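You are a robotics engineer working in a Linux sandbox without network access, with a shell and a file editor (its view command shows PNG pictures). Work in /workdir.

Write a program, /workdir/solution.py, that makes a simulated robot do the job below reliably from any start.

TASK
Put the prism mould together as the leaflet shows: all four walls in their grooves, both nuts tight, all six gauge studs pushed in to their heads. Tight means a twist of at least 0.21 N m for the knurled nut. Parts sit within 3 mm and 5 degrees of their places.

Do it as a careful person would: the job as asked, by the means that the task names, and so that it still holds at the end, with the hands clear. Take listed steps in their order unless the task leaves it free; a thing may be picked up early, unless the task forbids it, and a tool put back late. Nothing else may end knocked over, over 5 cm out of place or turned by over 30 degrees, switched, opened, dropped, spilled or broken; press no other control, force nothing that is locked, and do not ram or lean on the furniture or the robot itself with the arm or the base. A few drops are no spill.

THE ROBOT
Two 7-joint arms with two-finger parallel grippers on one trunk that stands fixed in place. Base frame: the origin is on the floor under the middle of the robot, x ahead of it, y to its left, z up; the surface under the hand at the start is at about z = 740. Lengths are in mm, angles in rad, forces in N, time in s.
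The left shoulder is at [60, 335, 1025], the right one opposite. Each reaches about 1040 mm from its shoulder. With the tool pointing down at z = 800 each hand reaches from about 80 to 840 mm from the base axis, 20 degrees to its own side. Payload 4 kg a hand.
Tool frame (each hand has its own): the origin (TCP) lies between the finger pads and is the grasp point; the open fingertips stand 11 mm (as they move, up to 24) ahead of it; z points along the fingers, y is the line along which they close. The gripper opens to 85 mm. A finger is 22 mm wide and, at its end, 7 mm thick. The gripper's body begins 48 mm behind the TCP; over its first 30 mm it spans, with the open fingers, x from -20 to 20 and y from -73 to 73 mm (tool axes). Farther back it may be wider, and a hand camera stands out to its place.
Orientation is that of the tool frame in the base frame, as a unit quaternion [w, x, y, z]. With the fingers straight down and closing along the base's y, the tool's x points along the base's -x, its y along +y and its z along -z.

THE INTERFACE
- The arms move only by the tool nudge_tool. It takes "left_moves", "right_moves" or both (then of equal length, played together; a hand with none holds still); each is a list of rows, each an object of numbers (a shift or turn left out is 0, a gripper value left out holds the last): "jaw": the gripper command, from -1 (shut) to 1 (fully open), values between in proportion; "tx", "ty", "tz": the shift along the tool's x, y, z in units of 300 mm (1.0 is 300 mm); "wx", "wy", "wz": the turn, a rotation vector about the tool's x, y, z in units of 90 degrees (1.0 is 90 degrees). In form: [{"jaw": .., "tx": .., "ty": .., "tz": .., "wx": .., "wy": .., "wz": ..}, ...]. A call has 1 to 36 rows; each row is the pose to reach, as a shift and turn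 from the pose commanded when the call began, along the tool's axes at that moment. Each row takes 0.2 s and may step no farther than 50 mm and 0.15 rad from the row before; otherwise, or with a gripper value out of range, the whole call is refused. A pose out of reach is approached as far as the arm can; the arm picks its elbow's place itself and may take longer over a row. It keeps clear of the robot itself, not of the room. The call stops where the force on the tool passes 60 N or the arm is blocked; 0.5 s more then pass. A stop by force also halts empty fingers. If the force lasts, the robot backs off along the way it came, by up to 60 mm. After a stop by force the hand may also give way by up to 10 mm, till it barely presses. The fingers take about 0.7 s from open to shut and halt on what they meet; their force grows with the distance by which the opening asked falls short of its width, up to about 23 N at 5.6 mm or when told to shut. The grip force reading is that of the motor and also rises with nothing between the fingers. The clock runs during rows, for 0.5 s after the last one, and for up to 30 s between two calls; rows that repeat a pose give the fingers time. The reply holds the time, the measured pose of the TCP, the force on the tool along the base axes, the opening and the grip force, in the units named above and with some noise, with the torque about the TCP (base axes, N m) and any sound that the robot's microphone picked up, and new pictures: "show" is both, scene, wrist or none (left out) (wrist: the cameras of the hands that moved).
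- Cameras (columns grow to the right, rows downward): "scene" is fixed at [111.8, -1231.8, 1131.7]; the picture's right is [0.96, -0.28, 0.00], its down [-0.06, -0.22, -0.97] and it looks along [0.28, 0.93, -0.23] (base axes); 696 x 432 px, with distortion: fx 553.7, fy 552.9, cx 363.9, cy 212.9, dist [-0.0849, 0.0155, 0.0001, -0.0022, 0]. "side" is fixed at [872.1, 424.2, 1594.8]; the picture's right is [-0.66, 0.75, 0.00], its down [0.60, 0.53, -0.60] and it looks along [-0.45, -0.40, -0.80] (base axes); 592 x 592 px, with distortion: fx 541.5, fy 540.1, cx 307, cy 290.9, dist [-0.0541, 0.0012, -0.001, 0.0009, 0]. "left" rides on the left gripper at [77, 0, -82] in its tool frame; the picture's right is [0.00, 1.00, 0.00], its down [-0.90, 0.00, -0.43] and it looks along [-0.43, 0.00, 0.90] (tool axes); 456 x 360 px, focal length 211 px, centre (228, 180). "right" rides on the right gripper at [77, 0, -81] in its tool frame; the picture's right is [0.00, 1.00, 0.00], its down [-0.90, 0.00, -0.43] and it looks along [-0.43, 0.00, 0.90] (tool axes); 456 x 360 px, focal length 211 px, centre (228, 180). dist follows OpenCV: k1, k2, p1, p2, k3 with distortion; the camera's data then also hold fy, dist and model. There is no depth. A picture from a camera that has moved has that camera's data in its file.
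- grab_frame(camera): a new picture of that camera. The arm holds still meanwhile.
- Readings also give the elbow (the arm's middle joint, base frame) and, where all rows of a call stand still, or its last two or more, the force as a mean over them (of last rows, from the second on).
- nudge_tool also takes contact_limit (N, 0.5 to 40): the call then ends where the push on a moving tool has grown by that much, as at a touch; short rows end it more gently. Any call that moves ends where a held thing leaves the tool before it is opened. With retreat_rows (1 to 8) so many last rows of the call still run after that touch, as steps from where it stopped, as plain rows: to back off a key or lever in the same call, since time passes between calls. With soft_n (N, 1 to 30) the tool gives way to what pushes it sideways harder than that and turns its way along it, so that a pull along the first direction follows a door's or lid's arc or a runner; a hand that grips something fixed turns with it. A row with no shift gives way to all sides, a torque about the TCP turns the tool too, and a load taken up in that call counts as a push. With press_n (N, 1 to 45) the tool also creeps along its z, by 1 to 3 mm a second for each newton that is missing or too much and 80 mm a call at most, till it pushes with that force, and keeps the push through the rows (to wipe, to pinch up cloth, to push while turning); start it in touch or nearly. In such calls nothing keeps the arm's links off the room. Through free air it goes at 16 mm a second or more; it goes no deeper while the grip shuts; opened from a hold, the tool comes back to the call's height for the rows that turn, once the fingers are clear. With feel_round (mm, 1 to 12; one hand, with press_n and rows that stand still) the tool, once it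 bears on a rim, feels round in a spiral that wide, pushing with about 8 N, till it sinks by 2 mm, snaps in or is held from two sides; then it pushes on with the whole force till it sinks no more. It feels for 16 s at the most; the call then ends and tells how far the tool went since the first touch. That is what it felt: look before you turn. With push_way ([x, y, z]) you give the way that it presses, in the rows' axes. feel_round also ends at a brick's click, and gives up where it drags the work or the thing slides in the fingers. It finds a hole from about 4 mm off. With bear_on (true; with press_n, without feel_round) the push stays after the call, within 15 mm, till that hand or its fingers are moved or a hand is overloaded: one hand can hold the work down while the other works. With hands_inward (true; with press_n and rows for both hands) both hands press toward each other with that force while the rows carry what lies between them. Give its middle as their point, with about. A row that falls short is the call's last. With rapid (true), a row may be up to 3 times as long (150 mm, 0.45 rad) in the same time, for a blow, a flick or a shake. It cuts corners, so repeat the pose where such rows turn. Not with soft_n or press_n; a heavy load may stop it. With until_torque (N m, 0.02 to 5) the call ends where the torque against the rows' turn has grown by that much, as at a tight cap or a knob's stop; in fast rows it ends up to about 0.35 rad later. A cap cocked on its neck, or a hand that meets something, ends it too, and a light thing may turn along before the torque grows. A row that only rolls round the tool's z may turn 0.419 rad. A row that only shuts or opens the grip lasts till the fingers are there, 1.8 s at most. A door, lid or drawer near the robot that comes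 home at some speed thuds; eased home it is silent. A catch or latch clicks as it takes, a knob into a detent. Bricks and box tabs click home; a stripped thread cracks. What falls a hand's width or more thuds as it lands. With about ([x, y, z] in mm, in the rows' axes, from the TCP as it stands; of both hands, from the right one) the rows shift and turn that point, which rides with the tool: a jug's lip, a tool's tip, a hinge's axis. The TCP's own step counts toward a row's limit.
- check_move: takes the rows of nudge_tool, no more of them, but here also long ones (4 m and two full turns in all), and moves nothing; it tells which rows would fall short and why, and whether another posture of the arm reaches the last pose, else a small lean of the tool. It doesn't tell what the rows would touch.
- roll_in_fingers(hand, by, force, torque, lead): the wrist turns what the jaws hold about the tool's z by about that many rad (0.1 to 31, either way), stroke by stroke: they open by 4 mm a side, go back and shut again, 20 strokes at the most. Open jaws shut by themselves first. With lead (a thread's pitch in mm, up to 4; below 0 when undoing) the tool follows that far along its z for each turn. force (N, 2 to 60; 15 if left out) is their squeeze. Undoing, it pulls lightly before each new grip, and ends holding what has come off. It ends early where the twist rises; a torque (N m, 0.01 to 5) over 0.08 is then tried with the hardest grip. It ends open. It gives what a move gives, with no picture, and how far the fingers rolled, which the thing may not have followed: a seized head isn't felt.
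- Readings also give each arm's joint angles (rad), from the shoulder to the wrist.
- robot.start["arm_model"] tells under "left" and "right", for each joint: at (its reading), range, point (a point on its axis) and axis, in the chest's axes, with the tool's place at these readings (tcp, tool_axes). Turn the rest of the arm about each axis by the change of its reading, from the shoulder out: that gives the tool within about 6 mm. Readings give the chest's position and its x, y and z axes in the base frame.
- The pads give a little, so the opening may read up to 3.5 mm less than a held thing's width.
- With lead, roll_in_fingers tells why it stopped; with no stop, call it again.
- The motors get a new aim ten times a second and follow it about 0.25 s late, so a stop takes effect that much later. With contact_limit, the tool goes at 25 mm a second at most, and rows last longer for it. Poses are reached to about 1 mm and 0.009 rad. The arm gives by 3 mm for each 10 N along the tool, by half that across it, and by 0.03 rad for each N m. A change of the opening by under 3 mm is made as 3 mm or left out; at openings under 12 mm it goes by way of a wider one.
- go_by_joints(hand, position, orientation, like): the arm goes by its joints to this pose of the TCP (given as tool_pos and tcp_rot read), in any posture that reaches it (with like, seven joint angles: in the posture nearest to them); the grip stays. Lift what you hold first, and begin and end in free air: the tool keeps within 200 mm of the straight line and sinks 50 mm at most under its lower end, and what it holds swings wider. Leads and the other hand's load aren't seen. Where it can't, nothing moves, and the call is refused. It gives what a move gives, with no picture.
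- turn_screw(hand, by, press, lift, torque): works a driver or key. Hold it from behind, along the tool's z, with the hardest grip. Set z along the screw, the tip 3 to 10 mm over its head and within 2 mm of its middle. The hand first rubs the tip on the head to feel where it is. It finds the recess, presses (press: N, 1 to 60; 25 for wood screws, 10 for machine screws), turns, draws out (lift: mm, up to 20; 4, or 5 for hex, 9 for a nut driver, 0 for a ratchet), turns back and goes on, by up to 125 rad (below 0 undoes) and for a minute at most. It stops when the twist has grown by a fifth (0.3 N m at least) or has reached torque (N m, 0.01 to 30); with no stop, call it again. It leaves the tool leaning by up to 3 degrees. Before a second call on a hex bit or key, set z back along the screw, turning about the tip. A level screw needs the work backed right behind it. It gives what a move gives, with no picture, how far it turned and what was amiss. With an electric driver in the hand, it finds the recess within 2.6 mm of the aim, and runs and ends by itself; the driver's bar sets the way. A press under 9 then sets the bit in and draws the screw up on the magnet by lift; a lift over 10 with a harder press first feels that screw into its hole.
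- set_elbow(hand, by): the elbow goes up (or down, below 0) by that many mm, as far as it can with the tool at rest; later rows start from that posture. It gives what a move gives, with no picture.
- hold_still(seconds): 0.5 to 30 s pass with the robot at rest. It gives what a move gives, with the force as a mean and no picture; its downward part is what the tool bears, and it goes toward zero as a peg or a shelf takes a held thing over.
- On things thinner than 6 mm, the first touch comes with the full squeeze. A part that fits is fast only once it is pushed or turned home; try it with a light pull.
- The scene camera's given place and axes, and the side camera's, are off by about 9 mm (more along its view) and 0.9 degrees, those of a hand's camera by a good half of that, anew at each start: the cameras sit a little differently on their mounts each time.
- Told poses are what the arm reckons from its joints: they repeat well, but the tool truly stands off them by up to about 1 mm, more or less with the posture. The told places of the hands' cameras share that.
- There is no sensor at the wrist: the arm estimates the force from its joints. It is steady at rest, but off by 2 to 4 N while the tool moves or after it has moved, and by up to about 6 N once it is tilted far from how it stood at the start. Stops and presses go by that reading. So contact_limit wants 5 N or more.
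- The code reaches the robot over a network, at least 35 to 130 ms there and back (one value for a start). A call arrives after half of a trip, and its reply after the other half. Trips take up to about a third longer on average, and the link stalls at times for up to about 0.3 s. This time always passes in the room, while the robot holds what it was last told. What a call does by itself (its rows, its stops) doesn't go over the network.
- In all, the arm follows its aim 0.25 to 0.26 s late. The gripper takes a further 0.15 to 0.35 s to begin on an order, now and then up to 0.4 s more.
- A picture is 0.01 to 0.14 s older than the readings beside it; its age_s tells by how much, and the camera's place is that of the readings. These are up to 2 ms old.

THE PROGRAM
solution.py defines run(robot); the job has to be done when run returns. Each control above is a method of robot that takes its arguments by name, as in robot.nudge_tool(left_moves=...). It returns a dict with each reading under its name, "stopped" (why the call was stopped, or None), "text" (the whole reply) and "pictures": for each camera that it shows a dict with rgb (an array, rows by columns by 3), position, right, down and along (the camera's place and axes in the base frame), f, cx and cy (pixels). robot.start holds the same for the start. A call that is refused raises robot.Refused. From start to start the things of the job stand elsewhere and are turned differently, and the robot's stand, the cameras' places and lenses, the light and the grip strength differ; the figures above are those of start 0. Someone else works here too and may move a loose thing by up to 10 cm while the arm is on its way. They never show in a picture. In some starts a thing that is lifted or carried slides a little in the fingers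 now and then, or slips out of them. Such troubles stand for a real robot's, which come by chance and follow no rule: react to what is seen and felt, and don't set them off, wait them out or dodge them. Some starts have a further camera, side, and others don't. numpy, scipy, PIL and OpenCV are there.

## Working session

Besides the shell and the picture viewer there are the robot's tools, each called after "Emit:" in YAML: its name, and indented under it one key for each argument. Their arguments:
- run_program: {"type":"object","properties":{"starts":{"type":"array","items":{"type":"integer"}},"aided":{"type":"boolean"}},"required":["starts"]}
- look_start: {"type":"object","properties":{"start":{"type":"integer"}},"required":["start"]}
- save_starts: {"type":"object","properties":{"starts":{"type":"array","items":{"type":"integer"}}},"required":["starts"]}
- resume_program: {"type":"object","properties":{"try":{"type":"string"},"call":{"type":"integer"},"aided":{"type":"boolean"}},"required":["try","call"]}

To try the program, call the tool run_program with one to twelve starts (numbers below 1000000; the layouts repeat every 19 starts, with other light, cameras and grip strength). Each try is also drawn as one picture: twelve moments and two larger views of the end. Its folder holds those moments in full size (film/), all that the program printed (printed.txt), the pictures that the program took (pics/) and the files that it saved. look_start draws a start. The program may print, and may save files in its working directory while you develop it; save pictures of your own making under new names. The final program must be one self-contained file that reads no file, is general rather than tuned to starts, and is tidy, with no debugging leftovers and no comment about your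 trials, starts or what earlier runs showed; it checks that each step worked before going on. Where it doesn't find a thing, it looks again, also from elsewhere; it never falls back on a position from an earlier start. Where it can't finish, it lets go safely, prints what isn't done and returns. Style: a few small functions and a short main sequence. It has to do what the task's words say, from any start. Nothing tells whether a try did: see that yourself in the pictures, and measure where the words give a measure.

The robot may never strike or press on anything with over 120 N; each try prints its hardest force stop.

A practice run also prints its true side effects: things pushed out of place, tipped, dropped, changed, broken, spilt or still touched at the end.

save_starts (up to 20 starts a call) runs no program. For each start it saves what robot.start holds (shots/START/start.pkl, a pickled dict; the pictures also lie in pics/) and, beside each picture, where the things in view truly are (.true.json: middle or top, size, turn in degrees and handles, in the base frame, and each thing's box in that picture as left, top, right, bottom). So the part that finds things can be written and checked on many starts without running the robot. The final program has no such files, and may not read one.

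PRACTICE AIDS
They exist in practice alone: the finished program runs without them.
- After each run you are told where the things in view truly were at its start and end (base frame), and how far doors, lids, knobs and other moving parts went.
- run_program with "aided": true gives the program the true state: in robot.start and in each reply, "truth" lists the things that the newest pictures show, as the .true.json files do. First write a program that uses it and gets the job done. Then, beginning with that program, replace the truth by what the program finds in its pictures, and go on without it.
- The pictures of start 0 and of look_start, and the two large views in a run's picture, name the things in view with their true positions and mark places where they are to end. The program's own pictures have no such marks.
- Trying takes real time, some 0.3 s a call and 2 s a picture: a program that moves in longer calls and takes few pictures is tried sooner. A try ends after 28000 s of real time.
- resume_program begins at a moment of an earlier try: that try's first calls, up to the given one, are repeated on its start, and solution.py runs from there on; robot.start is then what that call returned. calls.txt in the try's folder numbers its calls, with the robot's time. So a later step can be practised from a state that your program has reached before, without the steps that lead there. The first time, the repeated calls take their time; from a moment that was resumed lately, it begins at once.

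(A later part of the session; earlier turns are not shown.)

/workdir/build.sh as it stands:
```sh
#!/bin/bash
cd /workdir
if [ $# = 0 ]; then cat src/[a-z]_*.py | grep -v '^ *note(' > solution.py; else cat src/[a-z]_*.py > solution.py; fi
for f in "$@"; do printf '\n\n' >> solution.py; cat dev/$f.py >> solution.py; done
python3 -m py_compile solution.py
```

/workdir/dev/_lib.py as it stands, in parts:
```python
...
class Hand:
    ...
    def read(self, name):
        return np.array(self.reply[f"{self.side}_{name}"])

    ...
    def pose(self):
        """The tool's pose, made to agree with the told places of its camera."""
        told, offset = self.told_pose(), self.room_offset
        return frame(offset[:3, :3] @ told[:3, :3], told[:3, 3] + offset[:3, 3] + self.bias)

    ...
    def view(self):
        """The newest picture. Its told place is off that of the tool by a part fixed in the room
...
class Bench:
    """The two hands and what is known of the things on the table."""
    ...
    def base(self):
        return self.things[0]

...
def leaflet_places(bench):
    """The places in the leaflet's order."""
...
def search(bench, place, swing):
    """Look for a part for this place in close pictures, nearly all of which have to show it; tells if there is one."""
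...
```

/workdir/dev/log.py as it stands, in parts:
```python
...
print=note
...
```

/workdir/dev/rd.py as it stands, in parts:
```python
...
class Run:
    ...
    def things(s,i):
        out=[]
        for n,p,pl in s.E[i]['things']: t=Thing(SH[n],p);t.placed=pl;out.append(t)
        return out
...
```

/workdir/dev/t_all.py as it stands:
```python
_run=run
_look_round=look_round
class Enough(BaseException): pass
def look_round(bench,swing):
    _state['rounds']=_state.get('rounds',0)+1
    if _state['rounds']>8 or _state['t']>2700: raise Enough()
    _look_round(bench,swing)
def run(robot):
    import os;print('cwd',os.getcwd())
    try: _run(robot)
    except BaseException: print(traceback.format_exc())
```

```bash
cd /workdir/dev; cat > w3.py <<'E'
from rd import *
import _lib,re,gc
notes=[]
_lib.note=lambda *a:notes.append(a)
for run in sys.argv[1:]:
    L=open(f'/workdir/runs/{run}/dbg.txt').read().split('\n')
    groups=[];views=[];cur=None
    for l in L:
        m=re.search(r'view (\d+) (left|right)',l)
        if m: views.append((int(m[1]),m[2]));cur=None;continue
        m=re.search(r'fallen\? (end plate|wall|nut|gauge stud) ([\d.]+) (\d+)? ?\[([^\]]*)\]',l)
        if m:
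            if cur is None: cur=dict(v=[i for i,s in views[-4:] if s==views[-1][1]],shape=m[1],c=[]);groups.append(cur)
            cur['c'].append((float(m[2]),int(m[3] or -1),np.array(m[4].split(),float)))
    R=Run(run)
    for i in range(2,18): R.view(i)
    for g in groups:
        b=Bench.__new__(Bench);b.hands=[R.H['right'],R.H['left']];b.things=R.things(g['v'][-1]);b.lost=[];b.unclear=[]
        V=[R.view(i) for i in g['v']]
        _lib.views_round=lambda *a:V;_lib.suspects=lambda *a:[b.base]
        pl=[p for p in leaflet_places(b) if p.shape.name==g['shape'] and not any(t.placed and t.shape is p.shape and norm(t.at-(b.base.pose@p.seat)[:3,3])<3 for t in b.things)]
        notes.clear();t0=time.time();ok=search(b,pl[0],0)
        o=g['c'][-1];oa=o[0]>.64 and o[1]>=max(2,len(V)-1)
        n=notes[-1] if ok else (notes[0] if notes else None)
        same=ok==oa and (not ok or norm(n[4]-o[2])<4)
        print('  ' if same else '!!',run,g['v'][0],len(V),g['shape'],'old',oa,*( (o[0],o[1],o[2].round()) if oa else ()),'| new',ok,*(('%.2f'%n[2],n[3],n[4].round()) if n else ()),'%.0fs'%(time.time()-t0),flush=True)
    del R;gc.collect()
E
(python3 w3.py 025_start213 025_start201 025_start210 023_start200 023_start209 021_start106 021_start110 021_start118 021_start36 > /tmp/w3a.txt 2>&1 &) ; timeout 560 python3 w3.py 020_start104 020_start106 020_start110 020_start115 020_start118 020_start36 > /tmp/w3b.txt 2>&1; cat /tmp/w3a.txt /tmp/w3b.txt
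```

```text
   025_start213 50 4 nut old True 0.85 4 [ 648. -392.  745.] | new True 0.85 4 [ 648. -392.  745.] 3s
   025_start213 66 4 nut old True 0.89 4 [382. -36. 750.] | new True 0.89 4 [382. -36. 750.] 3s
   025_start213 79 4 nut old True 0.89 4 [ 383. -108.  750.] | new True 0.89 4 [ 383. -108.  750.] 3s
   025_start213 93 4 nut old True 0.88 4 [ 362. -221.  750.] | new True 0.88 4 [ 362. -221.  750.] 3s
   025_start213 107 4 nut old True 0.89 4 [ 388. -109.  750.] | new True 0.89 4 [ 388. -109.  750.] 3s
   025_start213 193 4 wall old True 0.92 3 [459. -61. 792.] | new True 0.81 3 [459. -61. 792.] 8s
!! 025_start213 214 4 wall old False | new True 0.78 4 [471.  95. 745.] 10s
   025_start213 218 4 wall old False | new False 0.84 2 [ 295. -257.  755.] 7s
!! 025_start213 222 4 wall old True 0.86 4 [583. -54. 788.] | new False 0.67 1 [ 984. -240.  791.] 6s
   025_start201 28 4 end plate old True 0.94 4 [406.  89. 760.] | new True 0.94 4 [407.  87. 760.] 12s
   025_start210 60 4 nut old True 0.89 4 [ 623. -239.  750.] | new True 0.89 4 [ 623. -239.  750.] 3s
   025_start210 122 4 wall old True 0.85 4 [451. 271. 760.] | new True 0.85 4 [450. 270. 760.] 9s
   023_start200 28 4 end plate old True 0.93 3 [431.  41. 774.] | new True 0.93 3 [431.  43. 774.] 12s
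   023_start200 79 4 nut old True 0.89 4 [ 294. -482.  750.] | new True 0.89 4 [ 294. -482.  750.] 3s
   023_start209 60 4 nut old True 0.82 4 [ 410. -405.  745.] | new True 0.82 4 [ 410. -405.  745.] 3s
   023_start209 64 4 wall old True 0.91 4 [360. 301. 760.] | new True 0.91 4 [360. 302. 760.] 9s
   021_start106 50 4 nut old True 0.88 4 [483.  80. 765.] | new True 0.87 4 [483.  78. 765.] 3s
   021_start106 69 4 nut old True 0.89 4 [ 493. -147.  750.] | new True 0.89 4 [ 493. -147.  750.] 3s
   021_start106 83 4 nut old False | new False 1s
   021_start106 87 4 nut old False | new False 1s
   021_start106 91 4 nut old False | new False 1s
   021_start106 107 4 nut old False | new False 1s
   021_start106 123 4 nut old False | new False 1s
   021_start106 135 4 nut old False | new False 0.21 0 [ 468. -131.  758.] 2s
   021_start106 151 4 nut old False | new False 1s
   021_start106 155 4 nut old False | new False 1s
   021_start110 50 4 nut old True 0.85 4 [605. -82. 763.] | new True 0.85 4 [605. -82. 763.] 3s
   021_start110 69 4 nut old True 0.88 4 [ 447. -105.  763.] | new True 0.86 4 [ 447. -105.  763.] 4s
   021_start110 73 4 nut old False | new False 0.85 2 [379.  -0. 750.] 4s
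   021_start110 77 4 nut old True 0.89 4 [379.  -0. 750.] | new True 0.89 4 [379.  -0. 750.] 3s
   021_start110 81 4 wall old True 0.81 4 [435. 281. 765.] | new True 0.81 4 [436. 280. 765.] 11s
   021_start110 100 4 nut old True 0.86 4 [555. -25. 762.] | new True 0.85 4 [555. -25. 763.] 3s
   021_start110 104 4 nut old False | new False 0.82 1 [380.   0. 750.] 3s
   021_start110 108 4 nut old True 0.89 4 [379.  -0. 750.] | new True 0.89 4 [379.  -0. 750.] 3s
   021_start110 127 4 nut old True 0.87 4 [744. 148. 745.] | new True 0.87 4 [745. 147. 745.] 3s
   020_start104 66 4 nut old True 0.84 4 [ 301. -110.  745.] | new True 0.84 4 [ 301. -110.  745.] 3s
   020_start104 85 4 nut old True 0.89 4 [557. 173. 750.] | new True 0.89 4 [558. 172. 750.] 2s
   020_start104 99 4 nut old True 0.86 4 [438. -16. 762.] | new True 0.87 4 [438. -16. 762.] 4s
   020_start104 118 4 nut old True 0.81 3 [611. -58. 745.] | new True 0.79 3 [611. -58. 745.] 3s
   020_start104 137 4 nut old True 0.84 4 [440. -23. 763.] | new True 0.84 4 [440. -23. 763.] 3s
   020_start106 50 4 nut old True 0.81 4 [490.  76. 763.] | new True 0.81 4 [491.  74. 763.] 3s
   020_start106 69 4 nut old True 0.79 3 [ 491. -128.  752.] | new True 0.79 3 [ 491. -128.  752.] 2s
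   020_start106 73 4 gauge stud old True 0.8 4 [ 467. -135.  747.] | new True 0.79 4 [ 467. -135.  747.] 4s
   020_start110 50 4 nut old True 0.85 4 [604. -81. 763.] | new True 0.85 4 [604. -81. 763.] 3s
   020_start110 69 4 nut old True 0.88 4 [ 444. -104.  764.] | new True 0.86 4 [ 444. -104.  764.] 3s
   020_start110 73 4 nut old False | new False 0.85 2 [380.   1. 750.] 2s
   020_start110 77 4 nut old True 0.89 4 [380.   1. 750.] | new True 0.89 4 [380.   1. 750.] 3s
   020_start110 81 4 wall old False | new False 0.69 2 [ 278. -568.  809.] 8s
   020_start110 85 4 wall old True 0.75 4 [435. 281. 766.] | new True 0.75 4 [436. 280. 766.] 9s
   020_start110 104 4 nut old True 0.7 3 [523. -17. 767.] | new True 0.68 3 [523. -17. 767.] 2s
   020_start110 108 4 nut old False | new False 0.81 1 [380.   1. 750.] 2s
   020_start110 112 4 nut old True 0.88 4 [380.   1. 750.] | new True 0.88 4 [380.   0. 750.] 3s
   020_start110 124 4 nut old True 0.7 3 [523. -17. 767.] | new True 0.70 3 [523. -17. 767.] 2s
   020_start110 128 4 nut old True 0.89 4 [380.   1. 750.] | new True 0.89 4 [380.   0. 750.] 3s
   020_start110 140 4 nut old True 0.73 4 [523. -17. 767.] | new True 0.71 4 [523. -17. 767.] 3s
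   020_start110 152 4 nut old True 0.88 4 [380.   1. 750.] | new True 0.88 4 [380.   0. 750.] 3s
   020_start110 156 4 nut old True 0.72 4 [523. -17. 767.] | new True 0.71 4 [523. -18. 767.] 2s
   020_start110 160 4 wall old True 0.75 4 [436. 281. 766.] | new True 0.75 4 [436. 280. 766.] 9s
   020_start110 172 4 nut old True 0.87 4 [379.   1. 750.] | new True 0.87 4 [380.   0. 750.] 3s
   020_start110 180 4 nut old True 0.69 3 [523. -17. 768.] | new True 0.66 3 [523. -17. 768.] 3s
   020_start115 50 4 nut old True 0.86 4 [610. 227. 745.] | new True 0.85 4 [607. 228. 745.] 3s
   020_start115 69 4 nut old True 0.87 4 [493.  66. 763.] | new True 0.88 4 [490.  67. 763.] 3s
   020_start115 88 4 nut old True 0.89 4 [411. 108. 750.] | new True 0.89 4 [407. 109. 750.] 3s
   020_start115 102 4 nut old True 0.86 4 [503.  57. 762.] | new True 0.86 4 [500.  57. 762.] 3s
   020_start115 125 4 nut old False | new False 1s
   020_start115 129 4 nut old False | new False 0.33 1 [ 592. -104.  761.] 2s
   020_start115 145 4 nut old False | new False 2s
   020_start115 165 4 nut old False | new False 1s
   020_start115 175 3 nut old False | new False 0s
   020_start115 186 4 nut old False | new False 2s
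   020_start115 190 4 nut old False | new False 1s
   020_start115 206 4 nut old False | new False 1s
   020_start115 210 4 nut old False | new False 0.29 0 [ 588. -107.  765.] 2s
   020_start118 50 4 nut old True 0.87 4 [ 468. -243.  750.] | new True 0.87 4 [ 468. -243.  750.] 4s
   020_start118 64 4 nut old True 0.84 4 [426.  80. 745.] | new True 0.84 4 [426.  78. 745.] 4s
   020_start118 68 4 wall old False | new False 0.66 2 [ 276. -529.  828.] 9s
   020_start118 72 4 wall old True 0.8 3 [364. 116. 760.] | new True 0.80 3 [363. 114. 760.] 12s
   020_start36 50 4 nut old True 0.85 4 [439.  98. 763.] | new True 0.85 4 [440.  96. 763.] 3s
   020_start36 69 4 nut old True 0.85 3 [513. 471. 759.] | new True 0.83 3 [514. 469. 759.] 3s
```

```bash
cd /workdir; sed -i "s/_state\['rounds'\]>8 or _state\['t'\]>2700/_state['rounds']>13 or _state['t']>4000/" dev/t_all.py; ./build.sh; python3 dev/lint.py; ./build.sh log t_all
```

```text
unused local distance in <lambda>
unused globals ['__doc__', 'run']
stored never read set()
```

Emit:
run_program:
  starts: [213,226,227,228,229,230,231,232,233,234,235,236]

```text
start 213: the program ran to its end; ended at 1983 s after 813 calls; force stops 0; side effects: none; picture: runs/026_start213/film.png
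truly, at the start (base frame, mm): mould base middle [534.0, -59.0, 774.0], turned 91.0 degrees; end plate middle [554.0, -209.0, 760.0], turned -91.0 degrees; end plate middle [634.0, 102.0, 760.0], turned -101.0 degrees; mould wall middle [364.0, 114.0, 760.0], turned 103.0 degrees; mould wall middle [555.0, 335.0, 766.0], turned -87.0 degrees; mould wall middle [434.0, 275.0, 760.0], turned -88.0 degrees; mould wall middle [589.0, 180.0, 760.0], turned 168.0 degrees; gauge stud middle [415.0, -265.0, 747.0], turned -70.0 degrees; gauge stud middle [620.0, -297.0, 747.0], turned -126.0 degrees; gauge stud middle [491.0, -296.0, 747.0], turned -106.0 degrees; gauge stud middle [373.0, -395.0, 747.0], turned -98.0 degrees; gauge stud middle [465.0, -401.0, 747.0], turned -91.0 degrees; gauge stud middle [563.0, -334.0, 747.0], turned -113.0 degrees; knurled nut middle [520.0, -461.0, 747.0], turned -44.0 degrees; knurled nut middle [362.0, -223.0, 747.0], turned -118.0 degrees; wooden holder middle [580.0, 336.0, 748.0], turned -87.0 degrees
truly, at the end (base frame, mm): mould base middle [534.0, -59.0, 774.0], turned 91.0 degrees; end plate middle [532.0, 29.0, 774.0], turned 91.0 degrees; end plate middle [535.0, -147.0, 774.0], turned -89.0 degrees; mould wall middle [459.0, -61.0, 774.0], turned -89.0 degrees; mould wall middle [509.0, -60.0, 774.0], turned -89.0 degrees; mould wall middle [609.0, -57.0, 774.0], turned 91.0 degrees; mould wall middle [559.0, -59.0, 774.0], turned -89.0 degrees; gauge stud middle [485.0, -154.0, 774.0], turned 162.0 degrees; gauge stud middle [535.0, -153.0, 774.0], turned 168.0 degrees; gauge stud middle [482.0, 33.0, 774.0], turned -29.0 degrees; gauge stud middle [585.0, -152.0, 774.0], turned -105.0 degrees; gauge stud middle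 [532.0, 35.0, 774.0], turned 22.0 degrees; gauge stud middle [581.0, 36.0, 774.0], turned 169.0 degrees; knurled nut middle [628.0, -145.0, 801.0], turned -133.0 degrees; knurled nut middle [439.0, 26.0, 801.0], turned -67.0 degrees; wooden holder middle [580.0, 336.0, 748.0], turned -87.0 degrees

start 226: the program ran to its end; ended at 1582 s after 645 calls; force stops 0; side effects: none; picture: runs/026_start226/film.png
truly, at the start (base frame, mm): mould base middle [487.0, 127.0, 774.0], turned 103.0 degrees; end plate middle [675.0, -143.0, 760.0], turned -105.0 degrees; end plate middle [564.0, 324.0, 760.0], turned 75.0 degrees; mould wall middle [368.0, 381.0, 760.0], turned -97.0 degrees; mould wall middle [687.0, 528.0, 760.0], turned 122.0 degrees; mould wall middle [534.0, 460.0, 766.0], turned -84.0 degrees; mould wall middle [584.0, 465.0, 766.0], turned -84.0 degrees; gauge stud middle [375.0, -133.0, 747.0], turned -121.0 degrees; gauge stud middle [504.0, -135.0, 747.0], turned -96.0 degrees; gauge stud middle [624.0, -66.0, 747.0], turned -96.0 degrees; gauge stud middle [443.0, -100.0, 747.0], turned -117.0 degrees; gauge stud middle [467.0, -234.0, 747.0], turned -117.0 degrees; gauge stud middle [522.0, -241.0, 747.0], turned -83.0 degrees; knurled nut middle [367.0, -245.0, 747.0], turned -35.0 degrees; knurled nut middle [648.0, -239.0, 747.0], turned -62.0 degrees; wooden holder middle [509.0, 457.0, 748.0], turned -84.0 degrees
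truly, at the end (base frame, mm): mould base middle [487.0, 127.0, 774.0], turned 103.0 degrees; end plate middle [506.0, 41.0, 774.0], turned -77.0 degrees; end plate middle [467.0, 213.0, 774.0], turned 103.0 degrees; mould wall middle [414.0, 111.0, 774.0], turned 103.0 degrees; mould wall middle [560.0, 144.0, 774.0], turned -77.0 degrees; mould wall middle [511.0, 133.0, 774.0], turned 103.0 degrees; mould wall middle [462.0, 122.0, 774.0], turned -77.0 degrees; gauge stud middle [458.0, 24.0, 774.0], turned 137.0 degrees; gauge stud middle [466.0, 219.0, 774.0], turned 9.0 degrees; gauge stud middle [417.0, 208.0, 774.0], turned 10.0 degrees; gauge stud middle [515.0, 230.0, 774.0], turned -179.0 degrees; gauge stud middle [507.0, 35.0, 774.0], turned -133.0 degrees; gauge stud middle [556.0, 46.0, 774.0], turned -124.0 degrees; knurled nut middle [596.0, 62.0, 801.0], turned -140.0 degrees; knurled nut middle [377.0, 192.0, 801.0], turned 10.0 degrees; wooden holder middle [509.0, 457.0, 748.0], turned -84.0 degrees

start 227: the program ran to its end; ended at 1624 s after 637 calls; force stops 0; side effects: none; picture: runs/026_start227/film.png
truly, at the start (base frame, mm): mould base middle [498.0, -27.0, 774.0], turned -23.0 degrees; end plate middle [363.0, -344.0, 760.0], turned 163.0 degrees; end plate middle [546.0, 176.0, 760.0], turned 90.0 degrees; mould wall middle [358.0, 347.0, 760.0], turned 73.0 degrees; mould wall middle [493.0, 300.0, 766.0], turned -90.0 degrees; mould wall middle [543.0, 300.0, 766.0], turned -90.0 degrees; mould wall middle [693.0, 296.0, 760.0], turned -119.0 degrees; gauge stud middle [479.0, -210.0, 747.0], turned -61.0 degrees; gauge stud middle [507.0, -275.0, 747.0], turned -99.0 degrees; gauge stud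 middle [615.0, -311.0, 747.0], turned -116.0 degrees; gauge stud middle [443.0, -329.0, 747.0], turned -79.0 degrees; gauge stud middle [594.0, -376.0, 747.0], turned -114.0 degrees; gauge stud middle [463.0, -401.0, 747.0], turned -62.0 degrees; knurled nut middle [682.0, -40.0, 747.0], turned -179.0 degrees; knurled nut middle [598.0, -232.0, 747.0], turned 46.0 degrees; wooden holder middle [518.0, 300.0, 748.0], turned -90.0 degrees
truly, at the end (base frame, mm): mould base middle [498.0, -27.0, 774.0], turned -23.0 degrees; end plate middle [579.0, -62.0, 774.0], turned -23.0 degrees; end plate middle [418.0, 8.0, 774.0], turned 157.0 degrees; mould wall middle [529.0, 42.0, 774.0], turned -23.0 degrees; mould wall middle [508.0, -4.0, 774.0], turned -23.0 degrees; mould wall middle [489.0, -50.0, 774.0], turned 157.0 degrees; mould wall middle [469.0, -96.0, 774.0], turned -23.0 degrees; gauge stud middle [604.0, -19.0, 774.0], turned 79.0 degrees; gauge stud middle [393.0, -35.0, 774.0], turned 63.0 degrees; gauge stud middle [412.0, 11.0, 774.0], turned -84.0 degrees; gauge stud middle [584.0, -64.0, 774.0], turned -101.0 degrees; gauge stud middle [432.0, 56.0, 774.0], turned 109.0 degrees; gauge stud middle [565.0, -110.0, 774.0], turned -102.0 degrees; knurled nut middle [381.0, -77.0, 801.0], turned -61.0 degrees; knurled nut middle [615.0, 23.0, 801.0], turned 27.0 degrees; wooden holder middle [518.0, 300.0, 748.0], turned -90.0 degrees

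start 228: the program ran to its end; ended at 1479 s after 571 calls; force stops 0; side effects: none; picture: runs/026_start228/film.png
truly, at the start (base frame, mm): mould base middle [492.0, -17.0, 774.0], turned -88.0 degrees; end plate middle [552.0, -210.0, 760.0], turned 87.0 degrees; end plate middle [470.0, 179.0, 760.0], turned -90.0 degrees; mould wall middle [465.0, 327.0, 766.0], turned -92.0 degrees; mould wall middle [673.0, 160.0, 760.0], turned -119.0 degrees; mould wall middle [360.0, 302.0, 760.0], turned 78.0 degrees; mould wall middle [393.0, 131.0, 760.0], turned 178.0 degrees; gauge stud middle [365.0, -246.0, 747.0], turned -53.0 degrees; gauge stud middle [449.0, -301.0, 747.0], turned -105.0 degrees; gauge stud middle [529.0, -279.0, 747.0], turned -72.0 degrees; gauge stud middle [380.0, -312.0, 747.0], turned -55.0 degrees; gauge stud middle [483.0, -385.0, 747.0], turned -87.0 degrees; gauge stud middle [648.0, -294.0, 747.0], turned -68.0 degrees; knurled nut middle [612.0, -398.0, 747.0], turned -148.0 degrees; knurled nut middle [396.0, -456.0, 747.0], turned -120.0 degrees; wooden holder middle [540.0, 325.0, 748.0], turned -92.0 degrees
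truly, at the end (base frame, mm): mould base middle [492.0, -17.0, 774.0], turned -88.0 degrees; end plate middle [494.0, -105.0, 774.0], turned -89.0 degrees; end plate middle [490.0, 71.0, 774.0], turned 91.0 degrees; mould wall middle [567.0, -15.0, 774.0], turned -88.0 degrees; mould wall middle [517.0, -16.0, 774.0], turned 91.0 degrees; mould wall middle [467.0, -17.0, 774.0], turned -88.0 degrees; mould wall middle [417.0, -19.0, 774.0], turned -89.0 degrees; gauge stud middle [490.0, 77.0, 774.0], turned -134.0 degrees; gauge stud middle [540.0, 78.0, 774.0], turned -13.0 degrees; gauge stud middle [440.0, 76.0, 774.0], turned -154.0 degrees; gauge stud middle [445.0, -112.0, 774.0], turned -23.0 degrees; gauge stud middle [544.0, -109.0, 774.0], turned -108.0 degrees; gauge stud middle [494.0, -111.0, 774.0], turned -142.0 degrees; knurled nut middle [587.0, -102.0, 801.0], turned 129.0 degrees; knurled nut middle [398.0, 69.0, 801.0], turned -21.0 degrees; wooden holder middle [539.0, 325.0, 748.0], turned -92.0 degrees

start 229: the program ran to its end; ended at 1450 s after 568 calls; force stops 0; side effects: none; picture: runs/026_start229/film.png
truly, at the start (base frame, mm): mould base middle [565.0, 91.0, 774.0], turned -77.0 degrees; end plate middle [360.0, -88.0, 760.0], turned -11.0 degrees; end plate middle [613.0, 325.0, 760.0], turned 86.0 degrees; mould wall middle [546.0, 470.0, 766.0], turned -77.0 degrees; mould wall middle [408.0, 288.0, 760.0], turned 91.0 degrees; mould wall middle [391.0, 524.0, 760.0], turned 95.0 degrees; mould wall middle [731.0, 186.0, 760.0], turned 90.0 degrees; gauge stud middle [447.0, -131.0, 747.0], turned -80.0 degrees; gauge stud middle [499.0, -120.0, 747.0], turned -100.0 degrees; gauge stud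 middle [655.0, -131.0, 747.0], turned -93.0 degrees; gauge stud middle [391.0, -247.0, 747.0], turned -60.0 degrees; gauge stud middle [493.0, -188.0, 747.0], turned -90.0 degrees; gauge stud middle [597.0, -112.0, 747.0], turned -115.0 degrees; knurled nut middle [622.0, -253.0, 747.0], turned 24.0 degrees; knurled nut middle [619.0, -193.0, 747.0], turned -128.0 degrees; wooden holder middle [619.0, 487.0, 748.0], turned -77.0 degrees
truly, at the end (base frame, mm): mould base middle [565.0, 91.0, 774.0], turned -77.0 degrees; end plate middle [584.0, 5.0, 774.0], turned -77.0 degrees; end plate middle [545.0, 177.0, 774.0], turned 103.0 degrees; mould wall middle [637.0, 107.0, 774.0], turned -77.0 degrees; mould wall middle [589.0, 97.0, 774.0], turned 103.0 degrees; mould wall middle [541.0, 85.0, 774.0], turned -77.0 degrees; mould wall middle [492.0, 74.0, 774.0], turned -77.0 degrees; gauge stud middle [536.0, -11.0, 774.0], turned 45.0 degrees; gauge stud middle [544.0, 183.0, 774.0], turned -133.0 degrees; gauge stud middle [585.0, 0.0, 774.0], turned 80.0 degrees; gauge stud middle [634.0, 10.0, 774.0], turned -105.0 degrees; gauge stud middle [593.0, 194.0, 774.0], turned 39.0 degrees; gauge stud middle [495.0, 172.0, 774.0], turned 123.0 degrees; knurled nut middle [455.0, 156.0, 801.0], turned 116.0 degrees; knurled nut middle [674.0, 26.0, 801.0], turned 130.0 degrees; wooden holder middle [619.0, 487.0, 748.0], turned -77.0 degrees

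start 230: the program ran to its end; ended at 1867 s after 765 calls; force stops 0; side effects: none; picture: runs/026_start230/film.png
truly, at the start (base frame, mm): mould base middle [698.0, 124.0, 774.0], turned -172.0 degrees; end plate middle [562.0, -67.0, 760.0], turned 111.0 degrees; end plate middle [455.0, 207.0, 760.0], turned 6.0 degrees; mould wall middle [571.0, 420.0, 766.0], turned -91.0 degrees; mould wall middle [601.0, 302.0, 760.0], turned -178.0 degrees; mould wall middle [671.0, 418.0, 766.0], turned -91.0 degrees; mould wall middle [811.0, 382.0, 760.0], turned -122.0 degrees; gauge stud middle [521.0, -198.0, 747.0], turned -97.0 degrees; gauge stud middle [693.0, -217.0, 747.0], turned -53.0 degrees; gauge stud middle [767.0, -68.0, 747.0], turned -65.0 degrees; gauge stud middle [470.0, -181.0, 747.0], turned -100.0 degrees; gauge stud middle [597.0, -279.0, 747.0], turned -98.0 degrees; gauge stud middle [751.0, -264.0, 747.0], turned -59.0 degrees; knurled nut middle [702.0, -289.0, 747.0], turned 96.0 degrees; knurled nut middle [665.0, -341.0, 747.0], turned 157.0 degrees; wooden holder middle [646.0, 418.0, 748.0], turned -91.0 degrees
truly, at the end (base frame, mm): mould base middle [698.0, 124.0, 774.0], turned -172.0 degrees; end plate middle [611.0, 112.0, 774.0], turned -172.0 degrees; end plate middle [785.0, 137.0, 774.0], turned 8.0 degrees; mould wall middle [702.0, 99.0, 774.0], turned -172.0 degrees; mould wall middle [687.0, 198.0, 774.0], turned -172.0 degrees; mould wall middle [694.0, 149.0, 774.0], turned 8.0 degrees; mould wall middle [709.0, 50.0, 774.0], turned -172.0 degrees; gauge stud middle [612.0, 62.0, 774.0], turned -64.0 degrees; gauge stud middle [791.0, 138.0, 774.0], turned -132.0 degrees; gauge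 stud middle [798.0, 88.0, 774.0], turned -106.0 degrees; gauge stud middle [598.0, 160.0, 774.0], turned -94.0 degrees; gauge stud middle [605.0, 111.0, 774.0], turned 111.0 degrees; gauge stud middle [784.0, 187.0, 774.0], turned -78.0 degrees; knurled nut middle [772.0, 228.0, 801.0], turned -87.0 degrees; knurled nut middle [625.0, 20.0, 801.0], turned -26.0 degrees; wooden holder middle [645.0, 418.0, 748.0], turned -91.0 degrees

start 231: the program ran to its end; ended at 1446 s after 569 calls; force stops 0; side effects: none; picture: runs/026_start231/film.png
truly, at the start (base frame, mm): mould base middle [543.0, 114.0, 774.0], turned 84.0 degrees; end plate middle [672.0, -59.0, 760.0], turned -83.0 degrees; end plate middle [502.0, 319.0, 760.0], turned 79.0 degrees; mould wall middle [380.0, 96.0, 760.0], turned 89.0 degrees; mould wall middle [750.0, 343.0, 760.0], turned -105.0 degrees; mould wall middle [583.0, 504.0, 766.0], turned -67.0 degrees; mould wall middle [629.0, 524.0, 766.0], turned -67.0 degrees; gauge stud middle [390.0, -77.0, 747.0], turned -85.0 degrees; gauge stud middle [507.0, -104.0, 747.0], turned -120.0 degrees; gauge stud middle [641.0, -154.0, 747.0], turned -99.0 degrees; gauge stud middle [481.0, -183.0, 747.0], turned -106.0 degrees; gauge stud middle [539.0, -234.0, 747.0], turned -66.0 degrees; gauge stud middle [641.0, -228.0, 747.0], turned -80.0 degrees; knurled nut middle [643.0, -282.0, 747.0], turned 85.0 degrees; knurled nut middle [443.0, -54.0, 747.0], turned 133.0 degrees; wooden holder middle [561.0, 494.0, 748.0], turned -67.0 degrees
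truly, at the end (base frame, mm): mould base middle [543.0, 114.0, 774.0], turned 84.0 degrees; end plate middle [533.0, 27.0, 774.0], turned -97.0 degrees; end plate middle [554.0, 202.0, 774.0], turned 83.0 degrees; mould wall middle [618.0, 106.0, 774.0], turned -97.0 degrees; mould wall middle [469.0, 123.0, 774.0], turned -97.0 degrees; mould wall middle [568.0, 112.0, 774.0], turned 83.0 degrees; mould wall middle [518.0, 117.0, 774.0], turned -97.0 degrees; gauge stud middle [505.0, 213.0, 774.0], turned -43.0 degrees; gauge stud middle [554.0, 208.0, 774.0], turned -18.0 degrees; gauge stud middle [532.0, 21.0, 774.0], turned 132.0 degrees; gauge stud middle [604.0, 202.0, 774.0], turned 6.0 degrees; gauge stud middle [582.0, 15.0, 774.0], turned -118.0 degrees; gauge stud middle [482.0, 27.0, 774.0], turned -175.0 degrees; knurled nut middle [625.0, 17.0, 801.0], turned -20.0 degrees; knurled nut middle [462.0, 212.0, 801.0], turned -108.0 degrees; wooden holder middle [560.0, 494.0, 748.0], turned -67.0 degrees

start 232: the program ran to its end; ended at 1452 s after 575 calls; force stops 0; side effects: none; picture: runs/026_start232/film.png
truly, at the start (base frame, mm): mould base middle [534.0, -59.0, 774.0], turned 91.0 degrees; end plate middle [554.0, -209.0, 760.0], turned -91.0 degrees; end plate middle [634.0, 102.0, 760.0], turned -101.0 degrees; mould wall middle [364.0, 114.0, 760.0], turned 103.0 degrees; mould wall middle [555.0, 335.0, 766.0], turned -87.0 degrees; mould wall middle [434.0, 275.0, 760.0], turned -88.0 degrees; mould wall middle [589.0, 180.0, 760.0], turned 168.0 degrees; gauge stud middle [415.0, -265.0, 747.0], turned -70.0 degrees; gauge stud middle [620.0, -297.0, 747.0], turned -126.0 degrees; gauge stud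 middle [491.0, -296.0, 747.0], turned -106.0 degrees; gauge stud middle [373.0, -395.0, 747.0], turned -98.0 degrees; gauge stud middle [465.0, -401.0, 747.0], turned -91.0 degrees; gauge stud middle [563.0, -334.0, 747.0], turned -113.0 degrees; knurled nut middle [520.0, -461.0, 747.0], turned -44.0 degrees; knurled nut middle [362.0, -223.0, 747.0], turned -118.0 degrees; wooden holder middle [580.0, 336.0, 748.0], turned -87.0 degrees
truly, at the end (base frame, mm): mould base middle [534.0, -59.0, 774.0], turned 91.0 degrees; end plate middle [532.0, 29.0, 774.0], turned 91.0 degrees; end plate middle [535.0, -148.0, 774.0], turned -89.0 degrees; mould wall middle [559.0, -58.0, 774.0], turned 91.0 degrees; mould wall middle [509.0, -60.0, 774.0], turned -89.0 degrees; mould wall middle [459.0, -61.0, 774.0], turned -89.0 degrees; mould wall middle [609.0, -57.0, 774.0], turned -89.0 degrees; gauge stud middle [585.0, -152.0, 774.0], turned 32.0 degrees; gauge stud middle [531.0, 35.0, 774.0], turned -11.0 degrees; gauge stud middle [535.0, -154.0, 774.0], turned 54.0 degrees; gauge stud middle [482.0, 34.0, 774.0], turned 116.0 degrees; gauge stud middle [486.0, -155.0, 774.0], turned -146.0 degrees; gauge stud middle [582.0, 36.0, 774.0], turned 170.0 degrees; knurled nut middle [628.0, -145.0, 801.0], turned -131.0 degrees; knurled nut middle [439.0, 26.0, 801.0], turned -53.0 degrees; wooden holder middle [580.0, 336.0, 748.0], turned -87.0 degrees

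start 233: the program ran to its end; ended at 1615 s after 636 calls; force stops 0; side effects: none; picture: runs/026_start233/film.png
truly, at the start (base frame, mm): mould base middle [598.0, 56.0, 774.0], turned 87.0 degrees; end plate middle [659.0, -97.0, 760.0], turned -98.0 degrees; end plate middle [730.0, 228.0, 760.0], turned 109.0 degrees; mould wall middle [541.0, 388.0, 766.0], turned -93.0 degrees; mould wall middle [461.0, 438.0, 760.0], turned -107.0 degrees; mould wall middle [640.0, 382.0, 766.0], turned -93.0 degrees; mould wall middle [831.0, 393.0, 760.0], turned -98.0 degrees; gauge stud middle [526.0, -92.0, 747.0], turned -90.0 degrees; gauge stud middle [502.0, -185.0, 747.0], turned -120.0 degrees; gauge stud middle [637.0, -205.0, 747.0], turned -55.0 degrees; gauge stud middle [471.0, -297.0, 747.0], turned -86.0 degrees; gauge stud middle [527.0, -276.0, 747.0], turned -111.0 degrees; gauge stud middle [702.0, -195.0, 747.0], turned -77.0 degrees; knurled nut middle [750.0, -190.0, 747.0], turned -113.0 degrees; knurled nut middle [475.0, -120.0, 747.0], turned 90.0 degrees; wooden holder middle [615.0, 384.0, 748.0], turned -93.0 degrees
truly, at the end (base frame, mm): mould base middle [598.0, 56.0, 774.0], turned 87.0 degrees; end plate middle [593.0, -31.0, 774.0], turned -93.0 degrees; end plate middle [604.0, 144.0, 774.0], turned 87.0 degrees; mould wall middle [673.0, 52.0, 774.0], turned -93.0 degrees; mould wall middle [624.0, 55.0, 774.0], turned -93.0 degrees; mould wall middle [573.0, 58.0, 774.0], turned -93.0 degrees; mould wall middle [524.0, 60.0, 774.0], turned 87.0 degrees; gauge stud middle [654.0, 147.0, 774.0], turned -172.0 degrees; gauge stud middle [603.0, 150.0, 774.0], turned -169.0 degrees; gauge stud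 middle [593.0, -37.0, 774.0], turned 126.0 degrees; gauge stud middle [643.0, -40.0, 774.0], turned -23.0 degrees; gauge stud middle [543.0, -35.0, 774.0], turned -16.0 degrees; gauge stud middle [554.0, 153.0, 774.0], turned -1.0 degrees; knurled nut middle [686.0, -36.0, 801.0], turned 127.0 degrees; knurled nut middle [511.0, 149.0, 801.0], turned 138.0 degrees; wooden holder middle [615.0, 384.0, 748.0], turned -93.0 degrees

start 234: the program ran to its end; ended at 1452 s after 569 calls; force stops 0; side effects: none; picture: runs/026_start234/film.png
truly, at the start (base frame, mm): mould base middle [505.0, 27.0, 774.0], turned 114.0 degrees; end plate middle [460.0, -327.0, 760.0], turned 84.0 degrees; end plate middle [431.0, 271.0, 760.0], turned -58.0 degrees; mould wall middle [393.0, 445.0, 766.0], turned -95.0 degrees; mould wall middle [443.0, 441.0, 766.0], turned -95.0 degrees; mould wall middle [620.0, 417.0, 760.0], turned 104.0 degrees; mould wall middle [542.0, 432.0, 766.0], turned -95.0 degrees; gauge stud middle [377.0, -156.0, 747.0], turned -113.0 degrees; gauge stud middle [442.0, -191.0, 747.0], turned -68.0 degrees; gauge stud middle [591.0, -162.0, 747.0], turned -120.0 degrees; gauge stud middle [448.0, -263.0, 747.0], turned -94.0 degrees; gauge stud middle [372.0, -262.0, 747.0], turned -113.0 degrees; gauge stud middle [585.0, -229.0, 747.0], turned -101.0 degrees; knurled nut middle [725.0, -106.0, 747.0], turned 40.0 degrees; knurled nut middle [714.0, -44.0, 747.0], turned 52.0 degrees; wooden holder middle [467.0, 439.0, 748.0], turned -95.0 degrees
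truly, at the end (base frame, mm): mould base middle [505.0, 27.0, 774.0], turned 114.0 degrees; end plate middle [540.0, -54.0, 774.0], turned -66.0 degrees; end plate middle [470.0, 108.0, 774.0], turned 114.0 degrees; mould wall middle [482.0, 17.0, 774.0], turned 114.0 degrees; mould wall middle [437.0, -3.0, 774.0], turned 114.0 degrees; mould wall middle [574.0, 58.0, 774.0], turned -66.0 degrees; mould wall middle [528.0, 38.0, 774.0], turned 114.0 degrees; gauge stud middle [588.0, -39.0, 774.0], turned 49.0 degrees; gauge stud middle [497.0, -79.0, 774.0], turned 83.0 degrees; gauge stud middle [542.0, -59.0, 774.0], turned 59.0 degrees; gauge stud middle [422.0, 93.0, 774.0], turned 36.0 degrees; gauge stud middle [514.0, 133.0, 774.0], turned 36.0 degrees; gauge stud middle [468.0, 113.0, 774.0], turned 35.0 degrees; knurled nut middle [386.0, 70.0, 801.0], turned 130.0 degrees; knurled nut middle [625.0, -16.0, 801.0], turned -41.0 degrees; wooden holder middle [467.0, 439.0, 748.0], turned -95.0 degrees

start 235: the program ran to its end; ended at 1487 s after 584 calls; force stops 0; side effects: none; picture: runs/026_start235/film.png
truly, at the start (base frame, mm): mould base middle [649.0, -2.0, 774.0], turned 9.0 degrees; end plate middle [470.0, -44.0, 760.0], turned -168.0 degrees; end plate middle [532.0, 166.0, 760.0], turned 87.0 degrees; mould wall middle [421.0, 286.0, 766.0], turned -87.0 degrees; mould wall middle [471.0, 289.0, 766.0], turned -87.0 degrees; mould wall middle [521.0, 292.0, 766.0], turned -87.0 degrees; mould wall middle [773.0, 313.0, 760.0], turned -102.0 degrees; gauge stud middle [437.0, -284.0, 747.0], turned -116.0 degrees; gauge stud middle [660.0, -206.0, 747.0], turned -54.0 degrees; gauge stud middle [504.0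, -286.0, 747.0], turned -126.0 degrees; gauge stud middle [559.0, -268.0, 747.0], turned -75.0 degrees; gauge stud middle [644.0, -371.0, 747.0], turned -73.0 degrees; gauge stud middle [552.0, -399.0, 747.0], turned -113.0 degrees; knurled nut middle [716.0, -350.0, 747.0], turned -4.0 degrees; knurled nut middle [433.0, -227.0, 747.0], turned -103.0 degrees; wooden holder middle [496.0, 290.0, 748.0], turned -87.0 degrees
truly, at the end (base frame, mm): mould base middle [649.0, -2.0, 774.0], turned 9.0 degrees; end plate middle [562.0, -15.0, 774.0], turned -171.0 degrees; end plate middle [736.0, 11.0, 774.0], turned 8.0 degrees; mould wall middle [660.0, -76.0, 774.0], turned -171.0 degrees; mould wall middle [653.0, -27.0, 774.0], turned 9.0 degrees; mould wall middle [645.0, 23.0, 774.0], turned 9.0 degrees; mould wall middle [637.0, 72.0, 774.0], turned -172.0 degrees; gauge stud middle [742.0, 12.0, 774.0], turned -118.0 degrees; gauge stud middle [749.0, -37.0, 774.0], turned -99.0 degrees; gauge stud middle [564.0, -65.0, 774.0], turned 23.0 degrees; gauge stud middle [556.0, -16.0, 774.0], turned 140.0 degrees; gauge stud middle [735.0, 61.0, 774.0], turned -68.0 degrees; gauge stud middle [549.0, 34.0, 774.0], turned 112.0 degrees; knurled nut middle [576.0, -106.0, 801.0], turned 175.0 degrees; knurled nut middle [722.0, 102.0, 801.0], turned -103.0 degrees; wooden holder middle [495.0, 290.0, 748.0], turned -87.0 degrees

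start 236: the program ran to its end; ended at 1847 s after 756 calls; force stops 0; side effects: none; picture: runs/026_start236/film.png
truly, at the start (base frame, mm): mould base middle [640.0, -39.0, 774.0], turned -90.0 degrees; end plate middle [473.0, -215.0, 760.0], turned 8.0 degrees; end plate middle [690.0, 160.0, 760.0], turned 79.0 degrees; mould wall middle [468.0, 275.0, 760.0], turned 77.0 degrees; mould wall middle [479.0, 90.0, 760.0], turned -80.0 degrees; mould wall middle [638.0, 310.0, 766.0], turned -91.0 degrees; mould wall middle [842.0, 330.0, 760.0], turned -66.0 degrees; gauge stud middle [532.0, -216.0, 747.0], turned -73.0 degrees; gauge stud middle [609.0, -294.0, 747.0], turned -89.0 degrees; gauge stud middle [722.0, -259.0, 747.0], turned -67.0 degrees; gauge stud middle [573.0, -265.0, 747.0], turned -91.0 degrees; gauge stud middle [473.0, -374.0, 747.0], turned -109.0 degrees; gauge stud middle [603.0, -403.0, 747.0], turned -82.0 degrees; knurled nut middle [862.0, -438.0, 747.0], turned 20.0 degrees; knurled nut middle [752.0, -196.0, 747.0], turned -155.0 degrees; wooden holder middle [613.0, 311.0, 748.0], turned -91.0 degrees
truly, at the end (base frame, mm): mould base middle [640.0, -39.0, 774.0], turned -90.0 degrees; end plate middle [640.0, -127.0, 774.0], turned -90.0 degrees; end plate middle [640.0, 49.0, 774.0], turned 90.0 degrees; mould wall middle [665.0, -39.0, 774.0], turned 90.0 degrees; mould wall middle [614.0, -40.0, 774.0], turned -90.0 degrees; mould wall middle [564.0, -40.0, 774.0], turned -90.0 degrees; mould wall middle [715.0, -39.0, 774.0], turned -90.0 degrees; gauge stud middle [640.0, -133.0, 774.0], turned 168.0 degrees; gauge stud middle [590.0, -133.0, 774.0], turned 12.0 degrees; gauge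 stud middle [690.0, 55.0, 774.0], turned -132.0 degrees; gauge stud middle [589.0, 55.0, 774.0], turned 140.0 degrees; gauge stud middle [639.0, 55.0, 774.0], turned 168.0 degrees; gauge stud middle [689.0, -133.0, 774.0], turned -168.0 degrees; knurled nut middle [547.0, 48.0, 801.0], turned -114.0 degrees; knurled nut middle [732.0, -126.0, 801.0], turned 93.0 degrees; wooden holder middle [612.0, 311.0, 748.0], turned -91.0 degrees
```

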